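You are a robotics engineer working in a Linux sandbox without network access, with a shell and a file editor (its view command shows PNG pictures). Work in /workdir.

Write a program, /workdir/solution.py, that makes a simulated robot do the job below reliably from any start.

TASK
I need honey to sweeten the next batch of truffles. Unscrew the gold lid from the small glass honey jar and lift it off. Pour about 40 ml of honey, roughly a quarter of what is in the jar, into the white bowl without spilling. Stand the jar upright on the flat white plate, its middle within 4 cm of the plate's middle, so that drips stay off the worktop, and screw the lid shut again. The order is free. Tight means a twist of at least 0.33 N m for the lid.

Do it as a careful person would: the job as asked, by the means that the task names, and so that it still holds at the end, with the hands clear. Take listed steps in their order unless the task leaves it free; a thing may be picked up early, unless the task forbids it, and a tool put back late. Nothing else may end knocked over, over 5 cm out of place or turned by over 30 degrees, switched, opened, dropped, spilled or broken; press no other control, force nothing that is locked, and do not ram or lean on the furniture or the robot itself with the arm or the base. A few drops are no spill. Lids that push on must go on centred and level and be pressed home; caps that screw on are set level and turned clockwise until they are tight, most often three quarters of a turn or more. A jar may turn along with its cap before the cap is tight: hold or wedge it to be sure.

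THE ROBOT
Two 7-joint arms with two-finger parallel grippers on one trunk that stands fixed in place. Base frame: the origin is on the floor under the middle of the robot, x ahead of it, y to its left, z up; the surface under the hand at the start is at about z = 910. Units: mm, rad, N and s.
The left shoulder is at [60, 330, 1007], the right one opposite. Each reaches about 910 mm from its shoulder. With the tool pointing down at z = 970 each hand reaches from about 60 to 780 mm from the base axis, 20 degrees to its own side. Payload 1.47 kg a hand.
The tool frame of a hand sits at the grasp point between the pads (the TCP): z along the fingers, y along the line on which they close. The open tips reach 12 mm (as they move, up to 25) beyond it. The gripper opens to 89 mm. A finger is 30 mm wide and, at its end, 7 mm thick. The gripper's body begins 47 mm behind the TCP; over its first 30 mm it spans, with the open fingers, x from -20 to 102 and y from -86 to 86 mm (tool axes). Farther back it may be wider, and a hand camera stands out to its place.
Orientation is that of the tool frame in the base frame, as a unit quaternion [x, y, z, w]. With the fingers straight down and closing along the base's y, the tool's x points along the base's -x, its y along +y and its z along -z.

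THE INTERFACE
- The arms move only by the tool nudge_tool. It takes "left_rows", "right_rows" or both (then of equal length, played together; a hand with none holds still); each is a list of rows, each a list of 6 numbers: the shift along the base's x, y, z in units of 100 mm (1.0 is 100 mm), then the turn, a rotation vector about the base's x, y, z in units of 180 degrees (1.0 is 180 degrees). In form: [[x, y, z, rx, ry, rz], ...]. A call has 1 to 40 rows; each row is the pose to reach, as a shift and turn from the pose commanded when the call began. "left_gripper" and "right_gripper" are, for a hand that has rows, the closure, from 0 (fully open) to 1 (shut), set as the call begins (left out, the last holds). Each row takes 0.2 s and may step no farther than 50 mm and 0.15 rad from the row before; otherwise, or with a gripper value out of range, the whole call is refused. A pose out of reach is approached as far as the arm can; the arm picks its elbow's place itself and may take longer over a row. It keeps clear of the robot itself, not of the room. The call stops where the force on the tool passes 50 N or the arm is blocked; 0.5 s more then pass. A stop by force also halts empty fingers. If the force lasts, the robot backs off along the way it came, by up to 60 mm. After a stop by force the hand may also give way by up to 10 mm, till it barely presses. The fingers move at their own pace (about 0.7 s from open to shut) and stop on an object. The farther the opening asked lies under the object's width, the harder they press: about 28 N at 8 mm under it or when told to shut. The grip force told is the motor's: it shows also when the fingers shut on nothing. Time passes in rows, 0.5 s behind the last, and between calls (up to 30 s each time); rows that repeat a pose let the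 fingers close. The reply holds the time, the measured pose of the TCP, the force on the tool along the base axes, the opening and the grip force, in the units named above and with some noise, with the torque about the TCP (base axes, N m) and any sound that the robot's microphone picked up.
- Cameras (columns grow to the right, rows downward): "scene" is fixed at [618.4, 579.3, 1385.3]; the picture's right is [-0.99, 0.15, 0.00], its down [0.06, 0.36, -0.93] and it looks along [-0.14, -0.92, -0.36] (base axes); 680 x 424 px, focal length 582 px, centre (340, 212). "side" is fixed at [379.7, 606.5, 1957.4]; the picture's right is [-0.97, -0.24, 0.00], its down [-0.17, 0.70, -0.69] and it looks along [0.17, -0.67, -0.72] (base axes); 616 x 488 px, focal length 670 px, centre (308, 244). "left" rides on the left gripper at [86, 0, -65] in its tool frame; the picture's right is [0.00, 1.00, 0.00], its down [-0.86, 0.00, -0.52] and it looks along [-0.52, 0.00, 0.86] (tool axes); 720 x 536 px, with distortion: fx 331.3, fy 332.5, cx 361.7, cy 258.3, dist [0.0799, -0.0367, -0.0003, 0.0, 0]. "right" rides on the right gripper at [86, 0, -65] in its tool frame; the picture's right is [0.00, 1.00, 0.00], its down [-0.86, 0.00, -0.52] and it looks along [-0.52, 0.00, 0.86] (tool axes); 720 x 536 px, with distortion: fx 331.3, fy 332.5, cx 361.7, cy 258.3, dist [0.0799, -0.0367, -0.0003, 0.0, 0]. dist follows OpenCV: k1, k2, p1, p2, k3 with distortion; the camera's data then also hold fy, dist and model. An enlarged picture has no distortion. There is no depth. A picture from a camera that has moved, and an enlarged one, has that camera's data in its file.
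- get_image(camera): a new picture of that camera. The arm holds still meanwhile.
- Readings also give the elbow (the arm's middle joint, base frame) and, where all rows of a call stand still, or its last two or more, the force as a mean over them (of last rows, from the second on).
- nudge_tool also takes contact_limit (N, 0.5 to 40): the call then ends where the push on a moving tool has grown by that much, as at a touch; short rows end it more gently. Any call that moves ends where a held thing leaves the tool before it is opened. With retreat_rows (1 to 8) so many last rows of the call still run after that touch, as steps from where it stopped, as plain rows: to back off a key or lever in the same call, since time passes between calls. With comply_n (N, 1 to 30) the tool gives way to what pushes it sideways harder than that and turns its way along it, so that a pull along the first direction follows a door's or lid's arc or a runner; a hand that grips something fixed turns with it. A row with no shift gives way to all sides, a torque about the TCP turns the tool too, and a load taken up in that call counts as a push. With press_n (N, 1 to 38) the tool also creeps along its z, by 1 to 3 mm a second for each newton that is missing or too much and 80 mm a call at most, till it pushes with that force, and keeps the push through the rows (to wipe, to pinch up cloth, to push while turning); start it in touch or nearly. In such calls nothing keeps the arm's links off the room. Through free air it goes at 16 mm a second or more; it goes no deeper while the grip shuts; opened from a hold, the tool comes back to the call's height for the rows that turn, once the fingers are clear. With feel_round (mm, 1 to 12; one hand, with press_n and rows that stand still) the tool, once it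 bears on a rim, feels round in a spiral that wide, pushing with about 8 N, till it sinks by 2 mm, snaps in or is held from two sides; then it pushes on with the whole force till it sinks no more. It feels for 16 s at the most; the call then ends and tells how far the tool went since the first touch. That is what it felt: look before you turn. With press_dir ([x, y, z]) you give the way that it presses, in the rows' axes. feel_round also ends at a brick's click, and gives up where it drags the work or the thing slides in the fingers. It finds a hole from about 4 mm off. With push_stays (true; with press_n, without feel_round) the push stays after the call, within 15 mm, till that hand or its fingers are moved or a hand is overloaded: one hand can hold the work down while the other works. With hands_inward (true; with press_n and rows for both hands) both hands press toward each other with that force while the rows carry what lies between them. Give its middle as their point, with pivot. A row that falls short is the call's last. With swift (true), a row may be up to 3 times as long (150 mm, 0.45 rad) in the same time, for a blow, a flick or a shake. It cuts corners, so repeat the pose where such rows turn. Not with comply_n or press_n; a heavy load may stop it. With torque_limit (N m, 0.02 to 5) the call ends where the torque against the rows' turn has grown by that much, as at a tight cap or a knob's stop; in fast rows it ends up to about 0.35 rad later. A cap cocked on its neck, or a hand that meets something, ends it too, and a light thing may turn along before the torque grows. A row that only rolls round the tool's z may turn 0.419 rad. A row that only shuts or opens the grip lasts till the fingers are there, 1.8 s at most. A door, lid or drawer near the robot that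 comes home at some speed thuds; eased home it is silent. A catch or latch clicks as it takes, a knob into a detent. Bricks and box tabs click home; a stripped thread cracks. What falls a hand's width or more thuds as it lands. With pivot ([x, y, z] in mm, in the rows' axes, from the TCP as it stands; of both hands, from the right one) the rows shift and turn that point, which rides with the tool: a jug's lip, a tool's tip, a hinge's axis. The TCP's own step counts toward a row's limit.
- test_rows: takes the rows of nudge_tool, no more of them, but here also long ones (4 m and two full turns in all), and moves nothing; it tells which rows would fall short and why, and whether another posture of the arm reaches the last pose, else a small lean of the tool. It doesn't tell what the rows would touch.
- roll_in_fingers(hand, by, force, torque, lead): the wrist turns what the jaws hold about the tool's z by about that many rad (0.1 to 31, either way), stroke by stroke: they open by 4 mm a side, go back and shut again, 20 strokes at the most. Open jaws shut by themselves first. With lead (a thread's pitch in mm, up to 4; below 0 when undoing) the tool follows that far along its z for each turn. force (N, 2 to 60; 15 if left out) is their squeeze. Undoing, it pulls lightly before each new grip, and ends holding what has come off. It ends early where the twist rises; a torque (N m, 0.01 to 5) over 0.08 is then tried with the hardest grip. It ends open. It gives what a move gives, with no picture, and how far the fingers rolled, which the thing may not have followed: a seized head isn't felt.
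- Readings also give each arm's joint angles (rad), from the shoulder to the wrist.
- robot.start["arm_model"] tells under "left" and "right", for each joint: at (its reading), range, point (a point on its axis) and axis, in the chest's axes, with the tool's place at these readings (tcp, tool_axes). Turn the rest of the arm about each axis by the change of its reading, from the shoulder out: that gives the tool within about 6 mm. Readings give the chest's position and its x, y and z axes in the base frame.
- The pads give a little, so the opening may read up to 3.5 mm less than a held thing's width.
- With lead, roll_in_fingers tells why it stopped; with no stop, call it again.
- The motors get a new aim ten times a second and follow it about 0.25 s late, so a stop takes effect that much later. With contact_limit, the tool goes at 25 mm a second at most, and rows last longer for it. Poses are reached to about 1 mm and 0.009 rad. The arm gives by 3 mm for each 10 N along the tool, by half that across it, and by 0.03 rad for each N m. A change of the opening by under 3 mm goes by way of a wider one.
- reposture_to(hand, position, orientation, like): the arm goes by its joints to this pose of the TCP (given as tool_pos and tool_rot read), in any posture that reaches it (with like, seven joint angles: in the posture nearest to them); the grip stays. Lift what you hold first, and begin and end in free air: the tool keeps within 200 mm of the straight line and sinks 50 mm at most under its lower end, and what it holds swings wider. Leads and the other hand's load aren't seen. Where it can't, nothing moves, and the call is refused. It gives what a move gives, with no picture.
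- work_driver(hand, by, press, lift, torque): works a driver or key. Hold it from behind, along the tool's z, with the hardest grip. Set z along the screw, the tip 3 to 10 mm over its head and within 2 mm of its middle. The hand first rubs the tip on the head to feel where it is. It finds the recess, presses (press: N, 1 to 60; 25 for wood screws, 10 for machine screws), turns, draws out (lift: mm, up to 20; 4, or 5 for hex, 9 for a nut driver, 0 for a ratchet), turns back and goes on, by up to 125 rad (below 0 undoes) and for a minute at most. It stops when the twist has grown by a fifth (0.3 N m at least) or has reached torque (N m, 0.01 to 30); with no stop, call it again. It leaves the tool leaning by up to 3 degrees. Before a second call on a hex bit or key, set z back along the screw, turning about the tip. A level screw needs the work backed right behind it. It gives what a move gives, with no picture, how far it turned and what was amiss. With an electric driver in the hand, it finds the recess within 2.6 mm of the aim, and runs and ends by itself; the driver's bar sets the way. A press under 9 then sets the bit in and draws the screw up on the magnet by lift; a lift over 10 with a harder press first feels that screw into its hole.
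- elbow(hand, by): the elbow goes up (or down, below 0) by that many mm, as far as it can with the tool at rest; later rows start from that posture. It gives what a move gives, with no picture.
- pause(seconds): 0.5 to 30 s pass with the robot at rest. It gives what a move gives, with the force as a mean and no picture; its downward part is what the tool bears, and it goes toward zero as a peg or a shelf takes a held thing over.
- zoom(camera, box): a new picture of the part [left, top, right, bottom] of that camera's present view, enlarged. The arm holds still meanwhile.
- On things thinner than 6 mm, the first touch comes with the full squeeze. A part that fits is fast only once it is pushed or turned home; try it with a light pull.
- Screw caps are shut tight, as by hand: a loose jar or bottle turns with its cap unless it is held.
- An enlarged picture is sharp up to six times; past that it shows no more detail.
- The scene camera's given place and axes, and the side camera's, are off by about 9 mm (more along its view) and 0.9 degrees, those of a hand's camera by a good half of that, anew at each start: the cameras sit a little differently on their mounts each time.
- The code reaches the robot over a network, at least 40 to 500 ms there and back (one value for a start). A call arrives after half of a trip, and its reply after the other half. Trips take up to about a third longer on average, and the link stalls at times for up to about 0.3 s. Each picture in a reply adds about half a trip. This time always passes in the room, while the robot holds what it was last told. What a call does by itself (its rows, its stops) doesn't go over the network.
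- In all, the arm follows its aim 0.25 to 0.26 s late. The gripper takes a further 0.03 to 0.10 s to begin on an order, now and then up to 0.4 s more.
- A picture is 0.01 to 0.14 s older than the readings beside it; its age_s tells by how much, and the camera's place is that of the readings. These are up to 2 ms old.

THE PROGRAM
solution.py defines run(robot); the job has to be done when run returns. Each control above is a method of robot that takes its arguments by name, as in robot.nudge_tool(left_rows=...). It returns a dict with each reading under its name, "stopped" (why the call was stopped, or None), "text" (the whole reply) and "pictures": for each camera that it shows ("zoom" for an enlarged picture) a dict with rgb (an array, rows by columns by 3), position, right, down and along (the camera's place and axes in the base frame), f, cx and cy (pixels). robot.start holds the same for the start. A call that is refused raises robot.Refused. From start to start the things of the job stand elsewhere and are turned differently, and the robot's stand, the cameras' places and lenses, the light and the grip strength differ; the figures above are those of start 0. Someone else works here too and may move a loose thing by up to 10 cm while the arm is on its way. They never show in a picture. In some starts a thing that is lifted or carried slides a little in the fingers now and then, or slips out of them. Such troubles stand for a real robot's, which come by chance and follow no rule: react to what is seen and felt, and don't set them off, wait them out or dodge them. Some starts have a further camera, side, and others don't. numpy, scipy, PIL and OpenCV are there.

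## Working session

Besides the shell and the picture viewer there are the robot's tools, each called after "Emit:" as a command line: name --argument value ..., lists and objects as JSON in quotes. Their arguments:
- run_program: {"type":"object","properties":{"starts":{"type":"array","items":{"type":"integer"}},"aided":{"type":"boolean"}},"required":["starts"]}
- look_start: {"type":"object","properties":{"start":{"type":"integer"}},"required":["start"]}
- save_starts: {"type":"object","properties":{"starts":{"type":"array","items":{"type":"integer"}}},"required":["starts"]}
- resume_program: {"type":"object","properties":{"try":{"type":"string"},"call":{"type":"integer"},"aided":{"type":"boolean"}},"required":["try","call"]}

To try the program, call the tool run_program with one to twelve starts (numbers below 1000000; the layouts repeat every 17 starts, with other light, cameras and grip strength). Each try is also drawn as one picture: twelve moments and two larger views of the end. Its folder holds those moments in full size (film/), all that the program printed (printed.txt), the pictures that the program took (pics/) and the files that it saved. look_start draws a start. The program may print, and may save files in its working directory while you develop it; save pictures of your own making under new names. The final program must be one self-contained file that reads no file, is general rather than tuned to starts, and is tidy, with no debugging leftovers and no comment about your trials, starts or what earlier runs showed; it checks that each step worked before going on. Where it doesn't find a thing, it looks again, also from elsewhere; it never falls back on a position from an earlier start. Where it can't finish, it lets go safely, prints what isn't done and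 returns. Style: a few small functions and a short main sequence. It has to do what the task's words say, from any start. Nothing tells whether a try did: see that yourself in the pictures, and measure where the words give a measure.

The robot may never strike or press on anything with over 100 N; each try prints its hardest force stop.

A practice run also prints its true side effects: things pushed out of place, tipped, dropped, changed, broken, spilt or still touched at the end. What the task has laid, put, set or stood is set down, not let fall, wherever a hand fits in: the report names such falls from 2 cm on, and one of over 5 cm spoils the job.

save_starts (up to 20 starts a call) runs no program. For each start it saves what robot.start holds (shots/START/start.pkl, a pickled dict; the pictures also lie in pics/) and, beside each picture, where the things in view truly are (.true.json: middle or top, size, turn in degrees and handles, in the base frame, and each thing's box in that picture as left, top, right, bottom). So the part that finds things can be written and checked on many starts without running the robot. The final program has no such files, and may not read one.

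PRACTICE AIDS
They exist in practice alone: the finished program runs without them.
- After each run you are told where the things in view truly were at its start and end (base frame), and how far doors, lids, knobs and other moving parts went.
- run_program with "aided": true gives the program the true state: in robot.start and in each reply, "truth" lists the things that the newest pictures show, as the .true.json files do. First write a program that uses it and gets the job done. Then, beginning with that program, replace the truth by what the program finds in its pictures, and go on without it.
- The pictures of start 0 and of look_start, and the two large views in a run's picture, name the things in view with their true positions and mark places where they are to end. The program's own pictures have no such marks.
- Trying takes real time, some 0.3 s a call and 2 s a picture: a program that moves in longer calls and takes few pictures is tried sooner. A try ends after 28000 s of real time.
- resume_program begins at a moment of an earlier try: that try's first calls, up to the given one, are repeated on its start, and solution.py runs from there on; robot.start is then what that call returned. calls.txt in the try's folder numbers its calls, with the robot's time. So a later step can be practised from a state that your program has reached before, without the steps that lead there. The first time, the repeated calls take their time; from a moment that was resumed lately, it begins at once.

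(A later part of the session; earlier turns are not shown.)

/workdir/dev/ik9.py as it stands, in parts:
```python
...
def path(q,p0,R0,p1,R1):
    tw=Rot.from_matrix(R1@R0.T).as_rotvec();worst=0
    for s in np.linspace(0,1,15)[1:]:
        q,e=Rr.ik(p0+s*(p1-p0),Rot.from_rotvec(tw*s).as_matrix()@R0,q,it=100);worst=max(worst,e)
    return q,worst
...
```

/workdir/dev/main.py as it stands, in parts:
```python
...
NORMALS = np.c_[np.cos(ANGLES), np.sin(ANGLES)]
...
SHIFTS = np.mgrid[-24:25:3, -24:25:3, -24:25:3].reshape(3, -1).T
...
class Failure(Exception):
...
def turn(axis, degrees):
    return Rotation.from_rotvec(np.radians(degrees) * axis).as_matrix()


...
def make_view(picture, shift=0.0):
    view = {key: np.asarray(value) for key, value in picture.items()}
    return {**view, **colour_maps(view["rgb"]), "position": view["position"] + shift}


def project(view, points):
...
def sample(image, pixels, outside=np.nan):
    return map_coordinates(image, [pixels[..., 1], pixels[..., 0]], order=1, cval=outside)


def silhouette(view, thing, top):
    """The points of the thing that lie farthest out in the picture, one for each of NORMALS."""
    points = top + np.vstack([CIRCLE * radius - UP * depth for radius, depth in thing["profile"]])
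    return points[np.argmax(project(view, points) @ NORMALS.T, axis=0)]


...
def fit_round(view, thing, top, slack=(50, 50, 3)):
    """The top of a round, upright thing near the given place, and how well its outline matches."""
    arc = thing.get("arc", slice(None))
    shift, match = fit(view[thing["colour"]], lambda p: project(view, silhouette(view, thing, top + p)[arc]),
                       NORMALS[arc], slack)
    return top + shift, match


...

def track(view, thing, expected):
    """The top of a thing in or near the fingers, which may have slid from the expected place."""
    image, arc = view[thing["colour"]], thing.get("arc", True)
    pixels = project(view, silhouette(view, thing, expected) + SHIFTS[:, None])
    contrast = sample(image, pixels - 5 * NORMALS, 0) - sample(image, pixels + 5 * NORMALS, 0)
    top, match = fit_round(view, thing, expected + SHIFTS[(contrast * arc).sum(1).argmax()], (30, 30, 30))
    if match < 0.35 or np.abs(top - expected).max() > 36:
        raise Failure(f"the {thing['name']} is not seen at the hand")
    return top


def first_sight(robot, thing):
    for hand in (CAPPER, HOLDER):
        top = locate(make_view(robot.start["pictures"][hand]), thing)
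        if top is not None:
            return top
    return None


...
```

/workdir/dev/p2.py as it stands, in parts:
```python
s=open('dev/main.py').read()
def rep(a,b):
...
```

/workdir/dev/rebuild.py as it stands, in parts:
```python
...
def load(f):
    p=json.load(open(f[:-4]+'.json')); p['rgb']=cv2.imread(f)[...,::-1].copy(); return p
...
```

View /workdir/runs/040_start129/film.png

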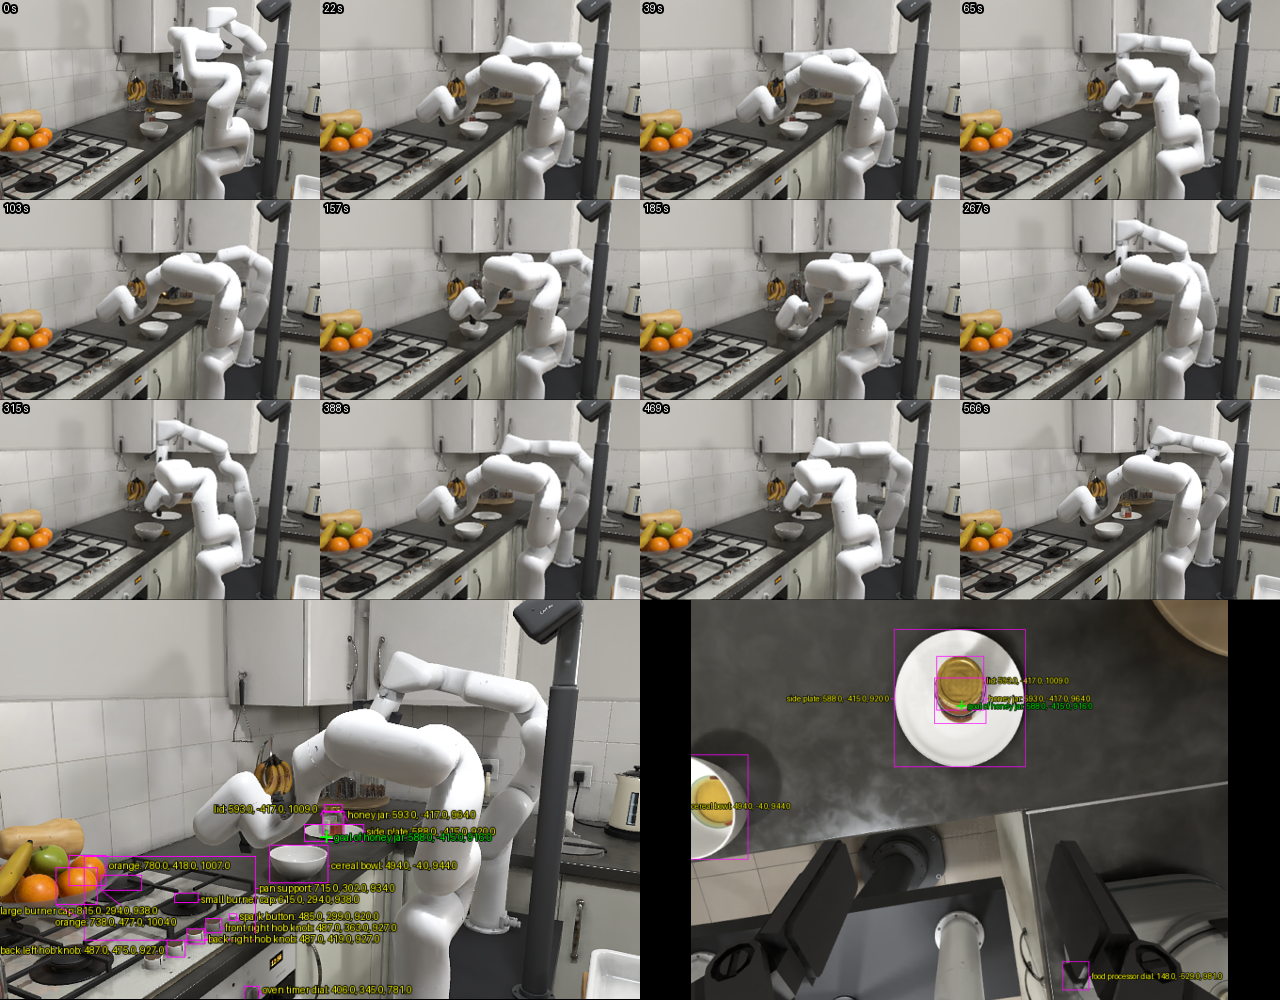

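```bash
cd /workdir && cat dev/show.sh; n=$(grep -n "^\[219\]" runs/040_start129/log.txt | cut -d: -f1); m=$(grep -n "^\[256\]" runs/040_start129/log.txt | cut -d: -f1); sed -n ${n},${m}p runs/040_start129/log.txt | grep -v "^      L" | cut -c1-175 | grep -v "fit_round"; grep "FIXTURE" runs/040_start129/log.txt
```

```text
# show.sh log from to : compact log of the capper
cut -c1-260 $1 | grep -v "^      L" | sed 's/honey jar [^;]*;//; s/cereal bowl [^;]*;//; s/ T\[[^]]*\]//; s/ q\[.*//; s/nudge_tool//; s/the force on the tool changed.*/touch/; s/right_//g' | awk '/^\[/{printf "\n"} {sub(/^ +/," "); printf "%s", $0}' | awk -v a=$2 -v b=$3 -F'[][]' '$2>=a && $2<=b' | cut -c1-250
[219] t472.6 nudge_tool {'left_rows': 3}
      R p[514.7, -188.7, 1172.4] F[-0.1, 0.0, 0.6] T[0.01, 0.01, 0.0] w58.5 g27.4 q[ 0.2 -0.3  0.1  1.9  0.   1.1  0. ]
[220] t475.1 nudge_tool {'left_rows': 8}
      R p[514.7, -188.4, 1172.4] F[0.9, 0.2, -0.4] T[0.02, 0.02, 0.0] w58.5 g27.3 q[ 0.2 -0.3  0.1  1.9  0.   1.1  0. ]
[221] t481.0 nudge_tool {'right_rows': 8, 'contact_limit': 8}
      R p[514.8, -189.3, 1059.5] F[1.1, 1.3, -1.6] T[0.0, 0.03, -0.02] w58.5 g27.6 q[ 0.2 -0.3  0.1  2.3  0.   0.8  0. ]
[222] t491.3 nudge_tool {'right_rows': 17, 'contact_limit': 4}
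      R p[658.4, -380.7, 1060.4] F[0.8, 0.9, -0.4] T[-0.01, 0.04, 0.01] w58.5 g27.5 q[ 0.   0.1 -0.1  1.8  0.   0.8 -0. ]
   # carry None
[223] tNone get_image {'camera': 'right'} honey jar [663.0, -381.0, 1002.0] tilt 1 yaw 99.0; cereal bowl [494.0, -4.0, 944.0] tilt 0 yaw -142.0; lid [663.0, -381.0, 1047.0] ti
[224] t494.1 nudge_tool {'right_rows': 8}
      R p[658.0, -382.1, 1170.3] F[-0.2, -0.5, 0.5] T[-0.01, -0.04, -0.02] w58.5 g27.0 q[-0.   0.1 -0.1  1.5  0.   1.1 -0. ]
[225] t495.0 nudge_tool {'right_rows': 1}
      R p[657.1, -382.5, 1175.8] F[0.4, -0.7, -4.7] T[0.01, 0.08, -0.02] w58.5 g27.4 q[-0.   0.1 -0.1  1.5  0.   1.1 -0. ]
[226] tNone get_image {'camera': 'right'} honey jar [662.0, -383.0, 1118.0] tilt 1 yaw 99.0; cereal bowl [494.0, -4.0, 944.0] tilt 0 yaw -142.0; lid [662.0, -383.0, 1162.0] ti
   # locate plate None
[227] t497.0 nudge_tool {'right_rows': 3}
      R p[723.3, -383.1, 1174.0] F[-0.4, 0.0, -3.2] T[-0.01, 0.0, 0.0] w58.5 g27.1 q[-0.   0.4 -0.1  1.1  0.   1.3 -0. ]
      stops so far: 1, the hardest at 50 N
      stopped in row 3 (right hand): the force on the tool passed its limit at 50 N (the readings are from after the stop); the commanded pose is now the measured one
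   # STEP place_jar FAILED the search was stopped: stopped in row 3 (right hand): the force on the tool passed its limit at 50 N (the readings are from after the stop); the co
[228] t503.0 nudge_tool {'right_rows': 8, 'contact_limit': 8}
      R p[724.3, -384.4, 1060.1] F[-0.1, -0.4, -4.1] T[0.0, 0.02, 0.01] w58.5 g27.1 q[-0.   0.3 -0.1  1.5  0.   0.9 -0. ]
      stops so far: 1, the hardest at 50 N
[229] t506.3 nudge_tool {'right_rows': 5, 'contact_limit': 4}
      R p[656.1, -381.4, 1060.6] F[-0.7, 0.2, -3.6] T[-0.04, 0.03, 0.0] w58.5 g27.6 q[-0.   0.1 -0.1  1.8  0.   0.8 -0. ]
      stops so far: 1, the hardest at 50 N
   # carry None
[230] tNone get_image {'camera': 'right'} honey jar [661.0, -382.0, 1002.0] tilt 1 yaw 99.0; cereal bowl [494.0, -4.0, 944.0] tilt 0 yaw -142.0; lid [661.0, -382.0, 1047.0] ti
[231] t509.0 nudge_tool {'right_rows': 8}
      R p[657.2, -380.6, 1169.1] F[0.8, 0.0, -3.9] T[0.0, 0.02, 0.02] w58.5 g27.3 q[-0.   0.1 -0.1  1.5  0.   1.1 -0. ]
      stops so far: 1, the hardest at 50 N
[232] t509.9 nudge_tool {'right_rows': 1}
      R p[658.4, -383.0, 1175.9] F[-0.2, 0.5, -3.9] T[-0.01, 0.03, 0.01] w58.5 g27.7 q[-0.   0.1 -0.1  1.4  0.   1.2 -0. ]
      stops so far: 1, the hardest at 50 N
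[233] tNone get_image {'camera': 'right'} honey jar [663.0, -383.0, 1118.0] tilt 1 yaw 99.0; cereal bowl [494.0, -4.0, 944.0] tilt 0 yaw -142.0; lid [664.0, -383.0, 1162.0] ti
   # locate plate None
[234] t511.8 nudge_tool {'right_rows': 2}
      R p[729.1, -379.2, 1173.1] F[-0.8, 1.1, -3.9] T[-0.03, -0.01, -0.01] w58.5 g28.2 q[-0.   0.4 -0.1  1.   0.   1.3 -0. ]
      stops so far: 2, the hardest at 50 N
      stopped in row 2 (right hand): the force on the tool passed its limit at 50 N (the readings are from after the stop); the commanded pose is now the measured one
   # STEP place_jar FAILED the search was stopped: stopped in row 2 (right hand): the force on the tool passed its limit at 50 N (the readings are from after the stop); the co
[235] t517.0 nudge_tool {'right_rows': 8, 'contact_limit': 8}
      R p[728.4, -378.6, 1062.0] F[0.1, 0.0, -4.4] T[-0.03, 0.04, -0.02] w58.5 g27.4 q[-0.   0.3 -0.1  1.5  0.   0.9 -0. ]
      stops so far: 2, the hardest at 50 N
[236] t520.5 nudge_tool {'right_rows': 5, 'contact_limit': 4}
      R p[659.4, -381.9, 1059.2] F[-0.1, 0.1, -4.9] T[0.01, 0.0, 0.04] w58.5 g27.9 q[-0.   0.1 -0.1  1.8  0.   0.8 -0. ]
      stops so far: 2, the hardest at 50 N
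   # carry None
[237] tNone get_image {'camera': 'right'} honey jar [667.0, -382.0, 1001.0] tilt 2 yaw 100.0; cereal bowl [494.0, -4.0, 944.0] tilt 0 yaw -142.0; lid [665.0, -382.0, 1046.0] t
[238] t523.2 nudge_tool {'right_rows': 8}
      R p[658.8, -383.0, 1170.8] F[0.4, -0.5, -3.6] T[0.0, 0.06, -0.01] w58.5 g27.2 q[-0.   0.1 -0.1  1.5  0.   1.1 -0. ]
      stops so far: 2, the hardest at 50 N
[239] t524.1 nudge_tool {'right_rows': 1}
      R p[657.7, -382.0, 1176.1] F[0.2, -0.5, -3.3] T[-0.02, 0.06, -0.02] w58.5 g27.4 q[-0.   0.1 -0.1  1.5  0.   1.1 -0. ]
      stops so far: 2, the hardest at 50 N
[240] tNone get_image {'camera': 'right'} honey jar [665.0, -383.0, 1118.0] tilt 3 yaw 99.0; cereal bowl [494.0, -4.0, 944.0] tilt 0 yaw -142.0; lid [663.0, -383.0, 1163.0] ti
   # locate plate None
[241] t526.2 nudge_tool {'right_rows': 3}
      R p[729.2, -381.5, 1176.8] F[-0.5, 0.0, -3.7] T[0.01, 0.02, 0.01] w58.5 g27.6 q[-0.   0.4 -0.1  1.1  0.   1.2 -0. ]
      stops so far: 3, the hardest at 50 N
      stopped in row 3 (right hand): the force on the tool passed its limit at 50 N (the readings are from after the stop); the commanded pose is now the measured one
   # STEP place_jar FAILED the search was stopped: stopped in row 3 (right hand): the force on the tool passed its limit at 50 N (the readings are from after the stop); the co
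[242] t531.6 nudge_tool {'right_rows': 8, 'contact_limit': 8}
      R p[730.3, -381.8, 1059.7] F[-0.6, 0.1, -4.1] T[-0.02, 0.03, 0.0] w58.5 g27.4 q[-0.   0.3 -0.1  1.5  0.   0.9 -0. ]
      stops so far: 3, the hardest at 50 N
[243] t535.2 nudge_tool {'right_rows': 5, 'contact_limit': 4}
      R p[658.5, -381.5, 1059.1] F[0.7, -0.2, -4.2] T[0.01, -0.01, -0.02] w58.5 g27.2 q[-0.   0.1 -0.1  1.8  0.   0.8 -0. ]
      stops so far: 3, the hardest at 50 N
   # carry None
[244] tNone get_image {'camera': 'right'} honey jar [666.0, -382.0, 1001.0] tilt 3 yaw 100.0; cereal bowl [494.0, -4.0, 944.0] tilt 0 yaw -142.0; lid [664.0, -382.0, 1046.0] t
[245] t537.9 nudge_tool {'right_rows': 8}
      R p[657.8, -382.1, 1171.0] F[-0.1, 0.4, -3.3] T[0.04, 0.02, 0.01] w58.5 g27.2 q[-0.   0.1 -0.1  1.5  0.   1.1 -0. ]
      stops so far: 3, the hardest at 50 N
[246] t538.8 nudge_tool {'right_rows': 1}
      R p[658.7, -382.2, 1176.3] F[0.6, 0.7, -3.6] T[-0.01, 0.02, 0.06] w58.5 g26.7 q[-0.   0.1 -0.1  1.5  0.   1.1  0. ]
      stops so far: 3, the hardest at 50 N
[247] tNone get_image {'camera': 'right'} honey jar [667.0, -383.0, 1119.0] tilt 4 yaw 99.0; cereal bowl [494.0, -4.0, 944.0] tilt 0 yaw -142.0; lid [664.0, -383.0, 1163.0] ti
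   # locate plate None
[248] t540.3 nudge_tool {'right_rows': 2}
      R p[727.5, -383.7, 1176.1] F[-0.6, 3.2, -3.6] T[-0.6, -0.26, -0.17] w58.5 g27.6 q[-0.   0.4 -0.1  1.1  0.   1.2 -0. ]
      stops so far: 3, the hardest at 50 N
[249] tNone get_image {'camera': 'right'} honey jar [736.0, -384.0, 1118.0] tilt 4 yaw 100.0; cereal bowl [494.0, -4.0, 944.0] tilt 0 yaw -142.0; lid [733.0, -384.0, 1162.0] t
   # locate plate None
[250] t542.3 nudge_tool {'right_rows': 4}
      R p[656.4, -302.6, 1175.1] F[0.3, 0.8, -4.6] T[-0.01, 0.0, 0.0] w58.5 g27.0 q[ 0.1  0.1 -0.   1.5  0.   1.1 -0. ]
      stops so far: 3, the hardest at 50 N
[251] tNone get_image {'camera': 'right'} honey jar [665.0, -302.0, 1117.0] tilt 3 yaw 107.0; cereal bowl [494.0, -4.0, 944.0] tilt 0 yaw -142.0; lid [662.0, -302.0, 1162.0] t
   # locate plate [ 587.7 -416.3  930.6]
   # STEP place_jar FAILED the plate is not where it was
[252] t548.1 nudge_tool {'right_rows': 8, 'contact_limit': 8}
      R p[657.4, -301.7, 1063.2] F[0.2, 0.2, -3.6] T[0.02, 0.02, 0.01] w58.5 g27.8 q[ 0.1  0.1 -0.   1.8  0.   0.8 -0. ]
      stops so far: 3, the hardest at 50 N
[253] t554.2 nudge_tool {'right_rows': 10, 'contact_limit': 4}
      R p[581.9, -414.5, 1058.7] F[0.1, -0.7, -2.9] T[-0.03, 0.02, -0.01] w58.5 g27.0 q[-0.  -0.2 -0.1  2.1 -0.   0.7  0. ]
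      stops so far: 3, the hardest at 50 N
   # carry None
[254] tNone get_image {'camera': 'right'} honey jar [590.0, -415.0, 1000.0] tilt 3 yaw 95.0; cereal bowl [494.0, -4.0, 944.0] tilt 0 yaw -142.0; lid [588.0, -415.0, 1045.0] ti
[255] t558.1 nudge_tool {'right_rows': 32, 'contact_limit': 4}
      R p[582.7, -415.1, 1023.2] F[0.5, 0.3, -2.0] T[0.03, 0.08, -0.02] w58.5 g27.8 q[-0.  -0.1 -0.1  2.2 -0.   0.6  0. ]
      stops so far: 3, the hardest at 50 N
      stopped in row 14 (right hand): the force on the tool changed by as much as was asked; the commanded pose now lies on the row's line, as far along as the tool got
[256] t559.4 nudge_tool {'right_rows': 1, 'right_gripper': 0}
   # FIXTURE stale plate [72.6 33.6  0. ]
   # FIXTURE stale lid [72.6 33.6  0. ]
   # FIXTURE stale bowl [72.6 33.6  0. ]
   # FIXTURE drop
```

```bash
cd /workdir && bash dev/show.sh runs/040_start128/log.txt 104 141; echo; bash dev/show.sh runs/040_start129/log.txt 105 160
```

```text
[104] t275.5  {'left_rows': 13} R p[541.2, -301.5, 1238.8] F[-0.4, 0.4, 0.3] w88.9 g0.2
[105] t276.9  {'rows': 3} R p[459.7, -303.5, 1177.1] F[-1.1, -0.8, -0.2] w88.9 g0.0
[106] tNone get_image {'camera': 'right'}   lid [518.0, -355.0, 932.0] tilt 18 yaw 104.0; # fit_round lid [ 519.4 -354.2  927.1] match 0.89 # fit_round lid [ 519.1 -333.9  923.1] match 0.00 # fit_round lid [ 518.6 -355.6  919. ] match 0.93 # locate l
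[107] t280.6  {'rows': 11} R p[519.3, -356.6, 975.1] F[-0.7, 0.2, 0.6] w88.9 g0.1
[108] t285.1  {'rows': 39, 'contact_limit': 3} R p[519.4, -355.9, 941.9] F[-0.3, -0.3, 1.7] w88.9 g0.2 stopped in row 19 (right hand): touch
[109] t286.2  {'rows': 1} R p[518.2, -356.1, 951.4] F[-0.1, 0.8, -0.1] w88.9 g0.1
[110] t288.1  {'rows': 1, 'gripper': 1} R p[518.1, -356.6, 951.3] F[0.26, -0.02, 0.16] w60.1 g27.7 # pinch_lid None
[111] t290.4  {'rows': 7} R p[518.5, -355.8, 1042.3] F[-0.2, -0.9, 0.0] w60.1 g28.0
[112] t291.5  {'left_rows': 1} R p[518.6, -355.9, 1042.7] F[-0.8, -0.3, 0.9] w60.1 g27.3 # clear_spot [ 540. -280. 1171.]
[113] t294.5  {'rows': 11} R p[540.5, -279.8, 1043.7] F[0.4, -0.9, -0.5] w60.1 g27.3
[114] t298.6  {'rows': 36, 'contact_limit': 4} R p[540.2, -280.1, 990.9] F[0.4, -0.1, 0.0] w60.1 g27.6 stopped in row 17 (right hand): touch
[115] t299.8  {'rows': 1, 'gripper': 0} R p[539.5, -279.7, 991.5] F[0.13, -0.33, 0.1] w88.8 g0.0
[116] t301.2  {'rows': 3} R p[539.1, -280.7, 1065.2] F[0.0, 0.1, 0.0] w88.8 g0.0
[117] t302.9  {'rows': 4} R p[459.5, -286.6, 1177.3] F[0.5, 0.2, 0.3] w88.8 g0.2
[118] tNone get_image {'camera': 'right'}   lid [513.0, -295.0, 917.0] tilt 0 yaw -164.0; # fit_round lid [ 515.3 -293.8  933.6] match 0.88 # fit_round lid [ 519.3 -292.3  898.4] match 0.17 # fit_round lid [ 508.  -279.   922.1] match 0.10 # locate l
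[119] t305.8  {'rows': 7, 'gripper': 1} R p[516.9, -295.6, 967.9] F[0.1, 0.1, 0.7] w0.1 g22.2
[120] t309.2  {'rows': 14, 'contact_limit': 3} R p[515.4, -293.6, 948.2] F[-1.2, -0.5, 0.4] w0.1 g21.9 stopped in row 13 (right hand): touch
[121] t310.2  {'rows': 1} R p[515.3, -293.4, 977.7] F[-0.3, -0.7, -0.4] w0.1 g22.6
[122] t311.8  {'rows': 1, 'gripper': 0} R p[515.6, -292.9, 977.9] F[-0.1, -0.04, -0.02] w88.7 g0.1
[123] t313.3  {'rows': 3} R p[513.7, -290.2, 1053.9] F[-0.2, -0.3, -0.5] w88.7 g0.0 # top_is_up True
[124] t314.7  {'rows': 3} R p[515.3, -295.9, 972.4] F[0.7, 0.7, -0.2] w88.7 g0.1
[125] t318.9  {'rows': 39, 'contact_limit': 3} R p[517.5, -296.9, 942.2] F[0.7, -0.2, 0.1] w88.7 g0.8 stopped in row 17 (right hand): touch
[126] t319.9  {'rows': 1} R p[516.8, -296.9, 952.1] F[-0.4, 0.3, -0.2] w88.7 g0.2
[127] t321.7  {'rows': 1, 'gripper': 1} R p[516.7, -296.7, 952.4] F[-0.18, -0.06, -0.11] w0.1 g21.0 # pinch_lid FAILURE the lid was missed # fetch_lid FAILURE the lid was missed # STEP close_jar FAILED the lid was missed
[128] t323.3  {'rows': 1, 'gripper': 0} R p[516.8, -296.7, 952.3] F[-0.13, 0.06, 0.07] w88.7 g0.1
[129] t324.7  {'rows': 3} R p[516.3, -297.4, 1025.6] F[-0.1, 0.4, -0.3] w88.7 g0.1
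[130] t327.1  {'rows': 7} R p[540.1, -299.6, 1239.1] F[0.5, 0.0, 0.3] w88.7 g0.1
[131] t331.7  {'left_rows': 19} R p[539.9, -299.6, 1239.2] F[0.1, -0.5, 0.0] w88.7 g0.1
[132] tNone get_image {'camera': 'left'}   lid [513.0, -295.0, 917.0] tilt 0 yaw -164.0; # fit_round jar [ 542.5 -302.2 1178.3] match 0.78 # fit_sides [ 542.3 -301.3 1113.3] tilt 0.3 # jar_mouth (array([ 542.4, -301.7, 1178.3]), np.float64(0.29247286
[133] tNone get_image {'camera': 'right'}   lid [513.0, -295.0, 917.0] tilt 0 yaw -164.0; # fit_round lid [ 524.4 -304.7 1154.3] match 0.00 # lid_on_neck False
[134] t336.5  {'left_rows': 13} R p[539.8, -299.4, 1239.3] F[-0.2, 0.6, -0.1] w88.7 g0.2
[135] t338.3  {'rows': 4} R p[446.4, -299.2, 1179.3] F[-0.5, -0.6, -0.7] w88.7 g0.1
[136] tNone get_image {'camera': 'right'}   lid [513.0, -295.0, 917.0] tilt 0 yaw -164.0; # fit_round lid [ 515.  -294.3  934.1] match 0.89 # fit_round lid [ 517.1 -294.6  918.9] match 0.71 # fit_round lid [ 500.  -275.4  923.1] match 0.00 # locate l
[137] t341.0  {'rows': 6} R p[516.3, -293.8, 983.4] F[-0.3, -0.3, 0.1] w88.7 g0.0
[138] t346.2  {'rows': 39, 'contact_limit': 3} R p[516.2, -294.1, 942.5] F[-1.0, 0.0, -0.5] w88.7 g0.0 stopped in row 22 (right hand): touch
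[139] t347.4  {'rows': 1} R p[515.5, -293.5, 953.1] F[-0.3, 0.1, 0.7] w88.7 g0.0
[140] t349.1  {'rows': 1, 'gripper': 1} R p[515.6, -293.6, 952.8] F[0.16, -0.03, 0.17] w0.3 g22.4 # pinch_lid FAILURE the lid was missed # fetch_lid FAILURE the lid was missed # STEP close_jar FAILED the lid was missed
[141] t350.6  {'rows': 1, 'gripper': 0} R p[515.7, -293.6, 952.7] F[-0.24, -0.1, 0.06] w88.9 g0.0

[105] tNone get_image {'camera': 'right'}   lid [448.0, -112.0, 940.0] tilt 110 yaw -26.0; # fit_round lid [ 517.6 -197.9 1111.5] match 0.33 # lid_on_neck False
[106] t246.8  {'left_rows': 11} R p[519.4, -199.7, 1238.3] F[0.9, 0.1, -0.5] w88.8 g0.0
[107] t248.1  {'rows': 3} R p[444.5, -219.5, 1175.1] F[0.3, -0.4, 0.0] w88.8 g0.1
[108] tNone get_image {'camera': 'right'}   lid [448.0, -112.0, 940.0] tilt 110 yaw -26.0; # fit_round lid [435.8 -76.1 809.2] match 0.47 # fit_round lid [448.6 -93.9 923.2] match 0.25 # fit_round lid [ 470.5 -122.1  923.7] match 0.00 # locate lid No
[109] t249.7  {'rows': 2} R p[487.0, -225.6, 1166.2] F[-0.3, 1.0, 0.8] w88.8 g0.1
[110] tNone get_image {'camera': 'right'}   lid [448.0, -112.0, 940.0] tilt 110 yaw -26.0; # fit_round lid [435.  -97.8 886.5] match 0.42 # fit_round lid [448.9 -94.3 924.3] match 0.25 # fit_round lid [ 445.5 -117.4  948.1] match 0.29 # locate lid No
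[111] t251.7  {'rows': 3} R p[436.0, -154.3, 1174.4] F[0.1, -0.1, -0.6] w88.8 g0.1
[112] tNone get_image {'camera': 'right'}   lid [448.0, -112.0, 940.0] tilt 110 yaw -26.0; # fit_round lid [ 441.1 -110.1  800.9] match 0.44 # fit_round lid [ 475.7 -111.9  923.3] match 0.00 # fit_round lid [ 439.2 -118.8  924.6] match 0.11 # locate 
[113] t253.7  {'rows': 4} R p[447.1, -288.5, 1178.7] F[0.2, 0.5, -0.4] w88.8 g0.1
[114] tNone get_image {'camera': 'right'}   lid [448.0, -112.0, 940.0] tilt 110 yaw -26.0; # fit_round lid [ 445.3 -105.   927.9] match 0.39 # fit_round lid [421.9 -41.3 834.8] match 0.50 # fit_round lid [ 470. -119.  924.] match 0.00 # locate lid [ 
[115] t256.4  {'rows': 8} R p[445.4, -102.2, 972.5] F[0.2, -0.2, 2.2] w89.0 g0.1
[116] t257.3  {'rows': 1} R p[445.4, -107.0, 976.1] F[0.1, -1.0, 1.6] w89.0 g0.1
[117] t259.1  {'rows': 39, 'contact_limit': 3} R p[444.8, -107.0, 972.7] F[-1.4, -1.4, 2.6] w89.0 g0.8 stopped in row 6 (right hand): touch
[118] t260.0  {'rows': 1} R p[443.8, -107.6, 983.1] F[0.3, 0.2, 1.9] w89.0 g0.9
[119] t261.5  {'rows': 1, 'gripper': 1} R p[443.5, -107.5, 982.1] F[-0.4, 0.02, 0.99] w0.0 g23.0 # pinch_lid FAILURE the lid was missed # fetch_lid FAILURE the lid was missed # STEP close_jar FAILED the lid was missed
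[120] t263.0  {'rows': 1, 'gripper': 0} R p[443.7, -107.4, 982.1] F[-0.14, 0.29, -0.12] w88.7 g0.0
[121] t264.3  {'rows': 3} R p[445.3, -109.6, 1056.0] F[1.0, -0.1, -0.5] w88.7 g0.1
[122] t266.5  {'rows': 7} R p[520.9, -197.1, 1241.5] F[-0.1, 0.0, -0.6] w88.7 g0.0
[123] t270.2  {'left_rows': 15} R p[521.1, -197.1, 1241.7] F[-0.5, 0.1, 0.0] w88.7 g0.0
[124] tNone get_image {'camera': 'left'}   lid [451.0, -109.0, 917.0] tilt 180 yaw -23.0; # fit_round jar [ 515.4 -191.8 1173.3] match 0.78 # fit_sides [ 515.8 -191.4 1113.3] tilt 0.3 # jar_mouth (array([ 515.8, -191.7, 1173.3]), np.float64(0.2655284
[125] tNone get_image {'camera': 'right'}   lid [451.0, -109.0, 917.0] tilt 180 yaw -23.0; # fit_round lid [ 520.1 -191.5 1114.4] match 0.32 # lid_on_neck False
[126] t274.2  {'left_rows': 11} R p[521.1, -197.3, 1241.7] F[-0.5, 0.5, -0.4] w88.7 g0.0
[127] t276.0  {'rows': 5} R p[387.9, -136.1, 1181.1] F[0.2, 0.6, 0.4] w88.7 g0.1
[128] tNone get_image {'camera': 'right'}   lid [451.0, -109.0, 917.0] tilt 180 yaw -23.0; # fit_round lid [ 452.8 -108.6  943.4] match 0.90 # fit_round lid [ 468.3 -129.1  923.4] match 0.00 # fit_round lid [ 422. -110.  924.] match 0.00 # locate lid
[129] t278.4  {'rows': 6} R p[452.3, -109.1, 989.4] F[0.2, 0.0, 0.6] w88.7 g0.1
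[130] t283.4  {'rows': 39, 'contact_limit': 3} R p[454.0, -109.6, 949.1] F[-0.1, 0.8, 0.2] w88.7 g0.0 stopped in row 22 (right hand): touch
[131] t284.3  {'rows': 1} R p[453.8, -109.8, 957.9] F[-0.2, 0.4, -0.5] w88.7 g0.1
[132] t285.8  {'rows': 1, 'gripper': 1} R p[454.2, -110.3, 957.8] F[-0.13, 0.1, 0.09] w0.0 g22.9 # pinch_lid FAILURE the lid was missed # fetch_lid FAILURE the lid was missed # STEP close_jar FAILED the lid was missed
[133] t287.3  {'rows': 1, 'gripper': 0} R p[453.8, -110.5, 957.7] F[-0.21, -0.12, -0.11] w88.9 g0.2
[134] t288.6  {'rows': 3} R p[451.9, -110.2, 1031.8] F[0.3, -0.3, -1.1] w88.9 g0.1
[135] t290.8  {'rows': 7} R p[523.2, -200.6, 1240.0] F[0.4, -0.5, 0.0] w88.9 g0.1
[136] t294.5  {'left_rows': 15} R p[522.8, -200.3, 1240.3] F[0.1, 0.0, -0.4] w88.9 g0.0
[137] tNone get_image {'camera': 'left'}   lid [451.0, -109.0, 917.0] tilt 180 yaw -23.0; # fit_round jar [ 516.1 -190.7 1173.7] match 0.78 # fit_sides [ 516.1 -190.7 1113.4] tilt 0.0 # jar_mouth (array([ 516.1, -190.7, 1173.7]), 0.0) # present_jar [
[138] tNone get_image {'camera': 'right'}   lid [451.0, -109.0, 917.0] tilt 180 yaw -23.0; # fit_round lid [ 521.  -190.1 1115.7] match 0.38 # lid_on_neck False
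[139] t298.4  {'left_rows': 11} R p[522.8, -200.3, 1240.2] F[-0.1, 0.2, -0.1] w88.9 g0.1
[140] t300.2  {'rows': 5} R p[393.8, -142.2, 1180.5] F[0.7, 0.6, 0.2] w88.9 g0.0
[141] tNone get_image {'camera': 'right'}   lid [451.0, -109.0, 917.0] tilt 180 yaw -23.0; # fit_round lid [ 452.8 -109.1  941.4] match 0.82 # fit_round lid [ 467.4 -130.   923.4] match 0.00 # fit_round lid [ 422. -110.  924.] match 0.00 # locate lid
[142] t302.6  {'rows': 6} R p[451.5, -106.2, 989.4] F[-1.0, -0.3, 1.6] w88.9 g0.7
[143] t303.8  {'rows': 39, 'contact_limit': 3} R p[452.1, -107.1, 987.7] F[0.4, 1.2, -0.6] w88.9 g0.1 stopped in row 3 (right hand): touch
[144] t304.7  {'rows': 1} R p[452.1, -105.9, 998.4] F[0.7, -0.8, -0.3] w88.9 g0.1
[145] t306.2  {'rows': 1, 'gripper': 1} R p[452.3, -105.9, 998.4] F[0.11, -0.11, 0.11] w0.2 g22.8 # pinch_lid FAILURE the lid was missed # fetch_lid FAILURE the lid was missed # STEP close_jar FAILED the lid was missed
[146] t307.6  {'rows': 1, 'gripper': 0} R p[452.4, -105.9, 998.4] F[-0.06, 0.28, -0.1] w88.9 g0.1
[147] t308.9  {'rows': 3} R p[451.0, -105.7, 1072.1] F[0.1, 0.1, 0.6] w88.9 g0.0
[148] t310.9  {'rows': 6} R p[520.8, -203.7, 1239.9] F[0.3, 0.7, 0.1] w88.9 g0.0
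[149] t314.6  {'left_rows': 15} R p[520.9, -203.2, 1240.6] F[0.0, -0.8, 0.0] w88.9 g0.0
[150] tNone get_image {'camera': 'left'}   lid [451.0, -109.0, 917.0] tilt 180 yaw -23.0; # fit_round jar [ 514.6 -190.  1172.2] match 0.73 # fit_sides [ 514.6 -190.  1112.2] tilt 0.0 # jar_mouth (array([ 514.6, -190. , 1172.2]), 0.0) # present_jar [
[151] tNone get_image {'camera': 'right'}   lid [451.0, -109.0, 917.0] tilt 180 yaw -23.0; # fit_round lid [ 521.4 -188.9 1116.4] match 0.36 # lid_on_neck False
[152] t318.7  {'left_rows': 11} R p[520.9, -203.0, 1240.7] F[-0.9, -0.8, 0.1] w88.9 g0.0
[153] t320.4  {'rows': 5} R p[395.4, -140.5, 1181.8] F[-0.4, -0.5, -0.1] w88.9 g0.0
[154] tNone get_image {'camera': 'right'}   lid [451.0, -109.0, 917.0] tilt 180 yaw -23.0; # fit_round lid [ 453.  -108.7  942.2] match 0.89 # fit_round lid [ 429.1 -117.   923.4] match 0.00 # fit_round lid [ 476. -131.  924.] match 0.00 # locate lid
[155] t322.9  {'rows': 6} R p[454.7, -109.0, 985.2] F[-0.9, 0.0, -1.2] w88.9 g0.0
[156] t323.8  {'rows': 1} R p[453.5, -110.0, 991.7] F[1.1, -0.1, 0.8] w88.9 g0.1
[157] t330.7  {'rows': 39, 'contact_limit': 3} R p[451.0, -108.8, 931.0] F[-0.7, -0.4, 0.8] w88.9 g0.2 stopped in row 31 (right hand): touch
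[158] t331.6  {'rows': 1} R p[450.6, -109.2, 941.7] F[-0.5, -0.6, -0.4] w88.9 g0.1
[159] t333.4  {'rows': 1, 'gripper': 1} R p[450.8, -109.1, 941.5] F[0.1, 0.18, -0.25] w58.0 g27.5 # pinch_lid None
[160] t335.5  {'rows': 7} R p[452.4, -107.7, 1030.7] F[0.2, 0.3, -0.1] w58.0 g27.9
```

```bash
cd /workdir && cat > dev/moved.py <<'EOF'
import re,glob,numpy as np
for f in sorted(glob.glob('runs/*/log.txt')):
    t=open(f).read()
    jar=[np.array(eval(m)) for m in re.findall(r'honey jar (\[[^\]]*\])',t)]
    bowl=[np.array(eval(m)) for m in re.findall(r'cereal bowl (\[[^\]]*\])',t)]
    if not jar: continue
    low=[]
    for j in jar:
        if j[2]>960: break
        low.append(j)
    dj=max([np.linalg.norm(j-low[0]) for j in low]) if low else -1
    db=max([np.linalg.norm(j-bowl[0]) for j in bowl]) if bowl else -1
    tl=[(int(a),z) for z,a in re.findall(r"'left'\} honey jar (\[[^\]]*\]) tilt (\d+)",t)]
    print(f.split('/')[1], 'jar moved %.0f bowl moved %.0f'%(dj,db), 'max tilt at holder', max([a for a,_ in tl]) if tl else None)
EOF
python dev/moved.py | awk '$4>5 || $7>5 || $NF>3' ; python dev/moved.py | wc -l; ls runs/031_start105; for r in runs/030_* runs/031_*; do echo $r $(cat $r/printed.txt | tr '\n' '|' | cut -c1-150) $(wc -l < $r/calls.txt); done
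```

```text
016_start12 jar moved 0 bowl moved 0 max tilt at holder 74
016_start15 jar moved 0 bowl moved 0 max tilt at holder 74
016_start2 jar moved 0 bowl moved 0 max tilt at holder 74
016_start7 jar moved 0 bowl moved 0 max tilt at holder 74
017_start20 jar moved 0 bowl moved 0 max tilt at holder 110
017_start21 jar moved 0 bowl moved 0 max tilt at holder 110
017_start22 jar moved 0 bowl moved 0 max tilt at holder 110
017_start23 jar moved 0 bowl moved 0 max tilt at holder 110
018_start27 jar moved 0 bowl moved 0 max tilt at holder None
019_start27 jar moved 0 bowl moved 0 max tilt at holder None
020_start34 jar moved 0 bowl moved 0 max tilt at holder 6
021_start27 jar moved 0 bowl moved 0 max tilt at holder 4
022_start27 jar moved 0 bowl moved 0 max tilt at holder None
022_start31 jar moved 0 bowl moved 0 max tilt at holder None
022_start34 jar moved 0 bowl moved 0 max tilt at holder None
022_start36 jar moved 0 bowl moved 0 max tilt at holder None
023_start27 jar moved 38 bowl moved 0 max tilt at holder None
024_start36 jar moved 93 bowl moved 0 max tilt at holder None
025_start34 jar moved 0 bowl moved 0 max tilt at holder 4
026_start47 jar moved 0 bowl moved 0 max tilt at holder 4
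029_start69 jar moved 0 bowl moved 0 max tilt at holder 10
029_start73 jar moved 92 bowl moved 0 max tilt at holder 5
029_start78 jar moved 58 bowl moved 0 max tilt at holder 0
035_start105 jar moved -1 bowl moved 0 max tilt at holder None
037_start105 jar moved -1 bowl moved 0 max tilt at holder None
038_start105 jar moved -1 bowl moved 0 max tilt at holder None
040_start119 jar moved 0 bowl moved 0 max tilt at holder 4
040_start120 jar moved 0 bowl moved 0 max tilt at holder 19
040_start126 jar moved 132 bowl moved 0 max tilt at holder 26
040_start128 jar moved 0 bowl moved 9 max tilt at holder 1
040_start129 jar moved 0 bowl moved 29 max tilt at holder 1
84
calls.txt
film
film.png
pics
printed.txt
solution.py
runs/030_start102 Poured about 42 ml of honey| 116
runs/030_start103 Poured about 44 ml of honey| 117
runs/030_start104 Poured about 39 ml of honey| 115
runs/030_start106 Poured about 45 ml of honey| 116
runs/030_start107 Poured about 46 ml of honey| 113
runs/030_start109 Poured about 39 ml of honey| 121
runs/030_start111 Poured about 39 ml of honey| 115
runs/030_start114 Poured about 43 ml of honey| 117
runs/030_start115 Poured about 43 ml of honey| 121
runs/030_start116 Poured about 38 ml of honey| 122
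runs/030_start117 Poured about 42 ml of honey| 111
runs/030_start118 Poured about 36 ml of honey| 116
runs/031_start105 Poured about 39 ml of honey|Not done: screw the lid shut (the lid is not seen at the hand)|Not done: stand the jar on the plate (the jar is not shut)| 112
runs/031_start108 Poured about 41 ml of honey| 115
runs/031_start110 Poured about 39 ml of honey| 115
runs/031_start112 Poured about 39 ml of honey| 116
runs/031_start113 Poured about 42 ml of honey| 114
```

```bash
cd /workdir && cp dev/main.py dev/main_v8.py && python - <<'EOF'
import re
s=open('dev/main.py').read()
old=s[s.index('def track(view, thing, expected):'):s.index('def first_sight')]
new='''def fit_near(view, thing, expected):
    """Like fit_round, for a thing that may have slid farther from the expected place."""
    image, arc = view[thing["colour"]], thing.get("arc", True)
    pixels = project(view, silhouette(view, thing, expected) + SHIFTS[:, None])
    contrast = sample(image, pixels - 5 * NORMALS, 0) - sample(image, pixels + 5 * NORMALS, 0)
    top, match = fit_round(view, thing, expected + SHIFTS[(contrast * arc).sum(1).argmax()], (30, 30, 30))
    return top, match * (np.abs(top - expected).max() < 36)


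def track(view, thing, expected):
    top, match = fit_near(view, thing, expected)
    if match < 0.35:
        raise Failure(f"the {thing['name']} is not seen at the hand")
    return top


def turned(view, pivot, rot):
    """The same picture, as if camera and scene had been turned about the pivot."""
    axes = {key: rot @ view[key] for key in ("right", "down", "along")}
    return {**view, **axes, "position": pivot + rot @ (view["position"] - pivot)}


'''
s=s.replace(old,new)
open('dev/main.py','w').write(s)
EOF
cat > dev/tj.py <<'EOF'
import sys,re,glob,pickle,cv2,numpy as np,time
sys.path.insert(0,'dev')
import main as M
from scipy.spatial.transform import Rotation
np.set_printoptions(precision=1,suppress=True,linewidth=200)
def cases(pat):
    for run in sorted(glob.glob(pat)):
        try: t=open(run+'/log.txt').read()
        except: continue
        for n,c,tl in re.findall(r"\[(\d+)\] tNone get_image \{'camera': 'left'\} honey jar (\[[^\]]*\]) tilt (\d+)",t):
            cam,st=pickle.load(open(f'{run}/v{int(n):03d}.pkl','rb'))
            cam['rgb']=cv2.imread(f'{run}/v{int(n):03d}.png')[...,::-1]
            yield run,int(n),np.array(eval(c)),int(tl),M.make_view(cam),np.array(st['left_tool_pos']),Rotation.from_quat(st['left_tool_rot']).as_matrix()
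if __name__=='__main__':
  for pat in sys.argv[1:]:
    for run,n,c,tl,view,pos,rot in cases(pat):
        t0=time.time();out=[]
        for lean in range(-30,31,6):
            top,m=M.fit_near(M.turned(view,pos,M.turn(rot[:,1],-lean)),M.JAR,pos+M.UP*66)
            out.append(m)
        print(run[5:],n,'true tilt',tl,' '.join('%3d'%(100*m) for m in out),'%.1fs'%(time.time()-t0))
EOF
python dev/tj.py runs/040_start120 runs/040_start126 runs/029_start69 runs/029_start73 runs/040_start119
```

```text
040_start120 44 true tilt 1  51  41  43  41  48  65  34  24  29  24  29 0.9s
040_start120 45 true tilt 1  48  43  43  43  48  70  34  21  19  26  21 1.0s
040_start120 103 true tilt 18  48  56  73  48   0   0  29  19   0   0  19 0.9s
040_start120 108 true tilt 19  51  56  85  34  39  26   0   0   0  17  24 1.0s
040_start120 113 true tilt 18  41  46  65  43   0  36  31  24   0   0  24 0.9s
040_start120 118 true tilt 19  53  36  63  46   0  26   0  17   0  17  21 1.0s
040_start120 123 true tilt 18  41  48  65  46  34  36  31  26  14  19  21 1.0s
040_start120 127 true tilt 19  34  46  78  48  34  21   0  17   0   0   0 1.0s
040_start120 131 true tilt 18  56  51  68  48   0  29  31   0   0   0  24 0.9s
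040_start120 135 true tilt 19  56  51  56  48  34  31  29   0  19   0  21 0.9s
040_start120 139 true tilt 18  46  46  85  53   0  29  17   0  17   0  29 0.9s
040_start120 143 true tilt 19  53  51  56  46   0  19  29   0   0   0  24 0.9s
040_start126 65 true tilt 0  41  39  48  53  41  82  39  31  26   0   0 1.0s
040_start126 66 true tilt 0  41  39  46  51  43  85  41  26  24   0   0 1.0s
040_start126 122 true tilt 1  60  43  46  48  46  82  41  41  26  19  21 1.0s
040_start126 129 true tilt 1  31  39  51  48  43  87  46  21  43   0   0 0.9s
040_start126 139 true tilt 26  43  48  29  26  31  29  36  29  21   0  19 0.9s
040_start126 144 true tilt 26  34  48  29  21  29  31  21  24  21   0  31 0.9s
040_start126 149 true tilt 26  29  46  39  29  24  24  24   0  26  19  19 0.9s
040_start126 153 true tilt 26  41  41  36  31  26  31  21   0  19  19  21 0.9s
040_start126 157 true tilt 26  39  46  39  36  29  29  24  24  17  24  26 0.9s
040_start126 161 true tilt 26  53  36  21  34  21  26  29  21   0  21   0 0.9s
040_start126 165 true tilt 26  34  43  36  24  29  24  29  17  21  19  19 1.0s
040_start126 169 true tilt 26  36  48  24  31  29  29  24  21  21  21  14 0.9s
029_start69 36 true tilt 0  48  41  46  41  46  73  36  26  29  17  29 0.9s
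029_start69 37 true tilt 0  48  53  46  48  43  73  39  29  26  19  34 1.0s
029_start69 78 true tilt 10  58  46  53  63  65  36  39   0   0   9   0 1.0s
029_start69 80 true tilt 2  43  48  75  51  48  92  51  43   0   0  26 1.0s
029_start69 90 true tilt 1  46  56  56  43  43  80  36  36  17   0   0 1.0s
029_start73 80 true tilt 0  43  36  56  43  51  75  34  21  24  19  26 1.0s
029_start73 81 true tilt 0  43  48  43  48  48  75  34  21  26  19  24 1.1s
029_start73 121 true tilt 5  56  60  43  41  60  63  29   0  48  31   0 1.0s
029_start73 123 true tilt 1  48  43  39  43  53  82  58  26   0  41   0 1.1s
029_start73 133 true tilt 1  56  39  43  39  53  90  56  26  19  26  24 1.0s
029_start73 136 true tilt 0  36  46  56  46  70  85  39  21   0  19  19 1.1s
040_start119 43 true tilt 0  48  48  48  39  46  87  46  29  19  31  29 1.0s
040_start119 44 true tilt 0  48  48  46  43  53  87  46  31  17  31  29 1.1s
040_start119 52 true tilt 0  46  51  48  41  53  90  43  21  29  36  31 0.9s
040_start119 59 true tilt 4  48  53  46  63  82  53  41  24   0  26  17 1.0s
040_start119 60 true tilt 4  51  53  46  58  82  56  39  24   0  26  24 1.0s
040_start119 114 true tilt 4  48  41  56  60  85  60  39  17  24  17  26 1.0s
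040_start119 116 true tilt 0  56  51  56  53  58  85  58  34  26  17  21 0.9s
040_start119 129 true tilt 4  39  51  58  58  80  58  43  26  24  29  17 0.9s
040_start119 131 true tilt 1  48  53  56  53  51  78  53  34  21  17  29 1.0s
040_start119 177 true tilt 4  43  53  48  60  75  56  36  26   0  26  19 1.2s
040_start119 179 true tilt 1  48  60  51  53  53  87  58  31  24  17  31 1.0s
040_start119 187 true tilt 1  48  60  51  53  58  80  56  31  21  29  26 1.1s
040_start119 190 true tilt 1  48  58  51  53  56  82  58  31  21  31  12 1.2s
040_start119 193 true tilt 0  48  56  48  39  58  80  53  31  19  29  24 1.2s
```

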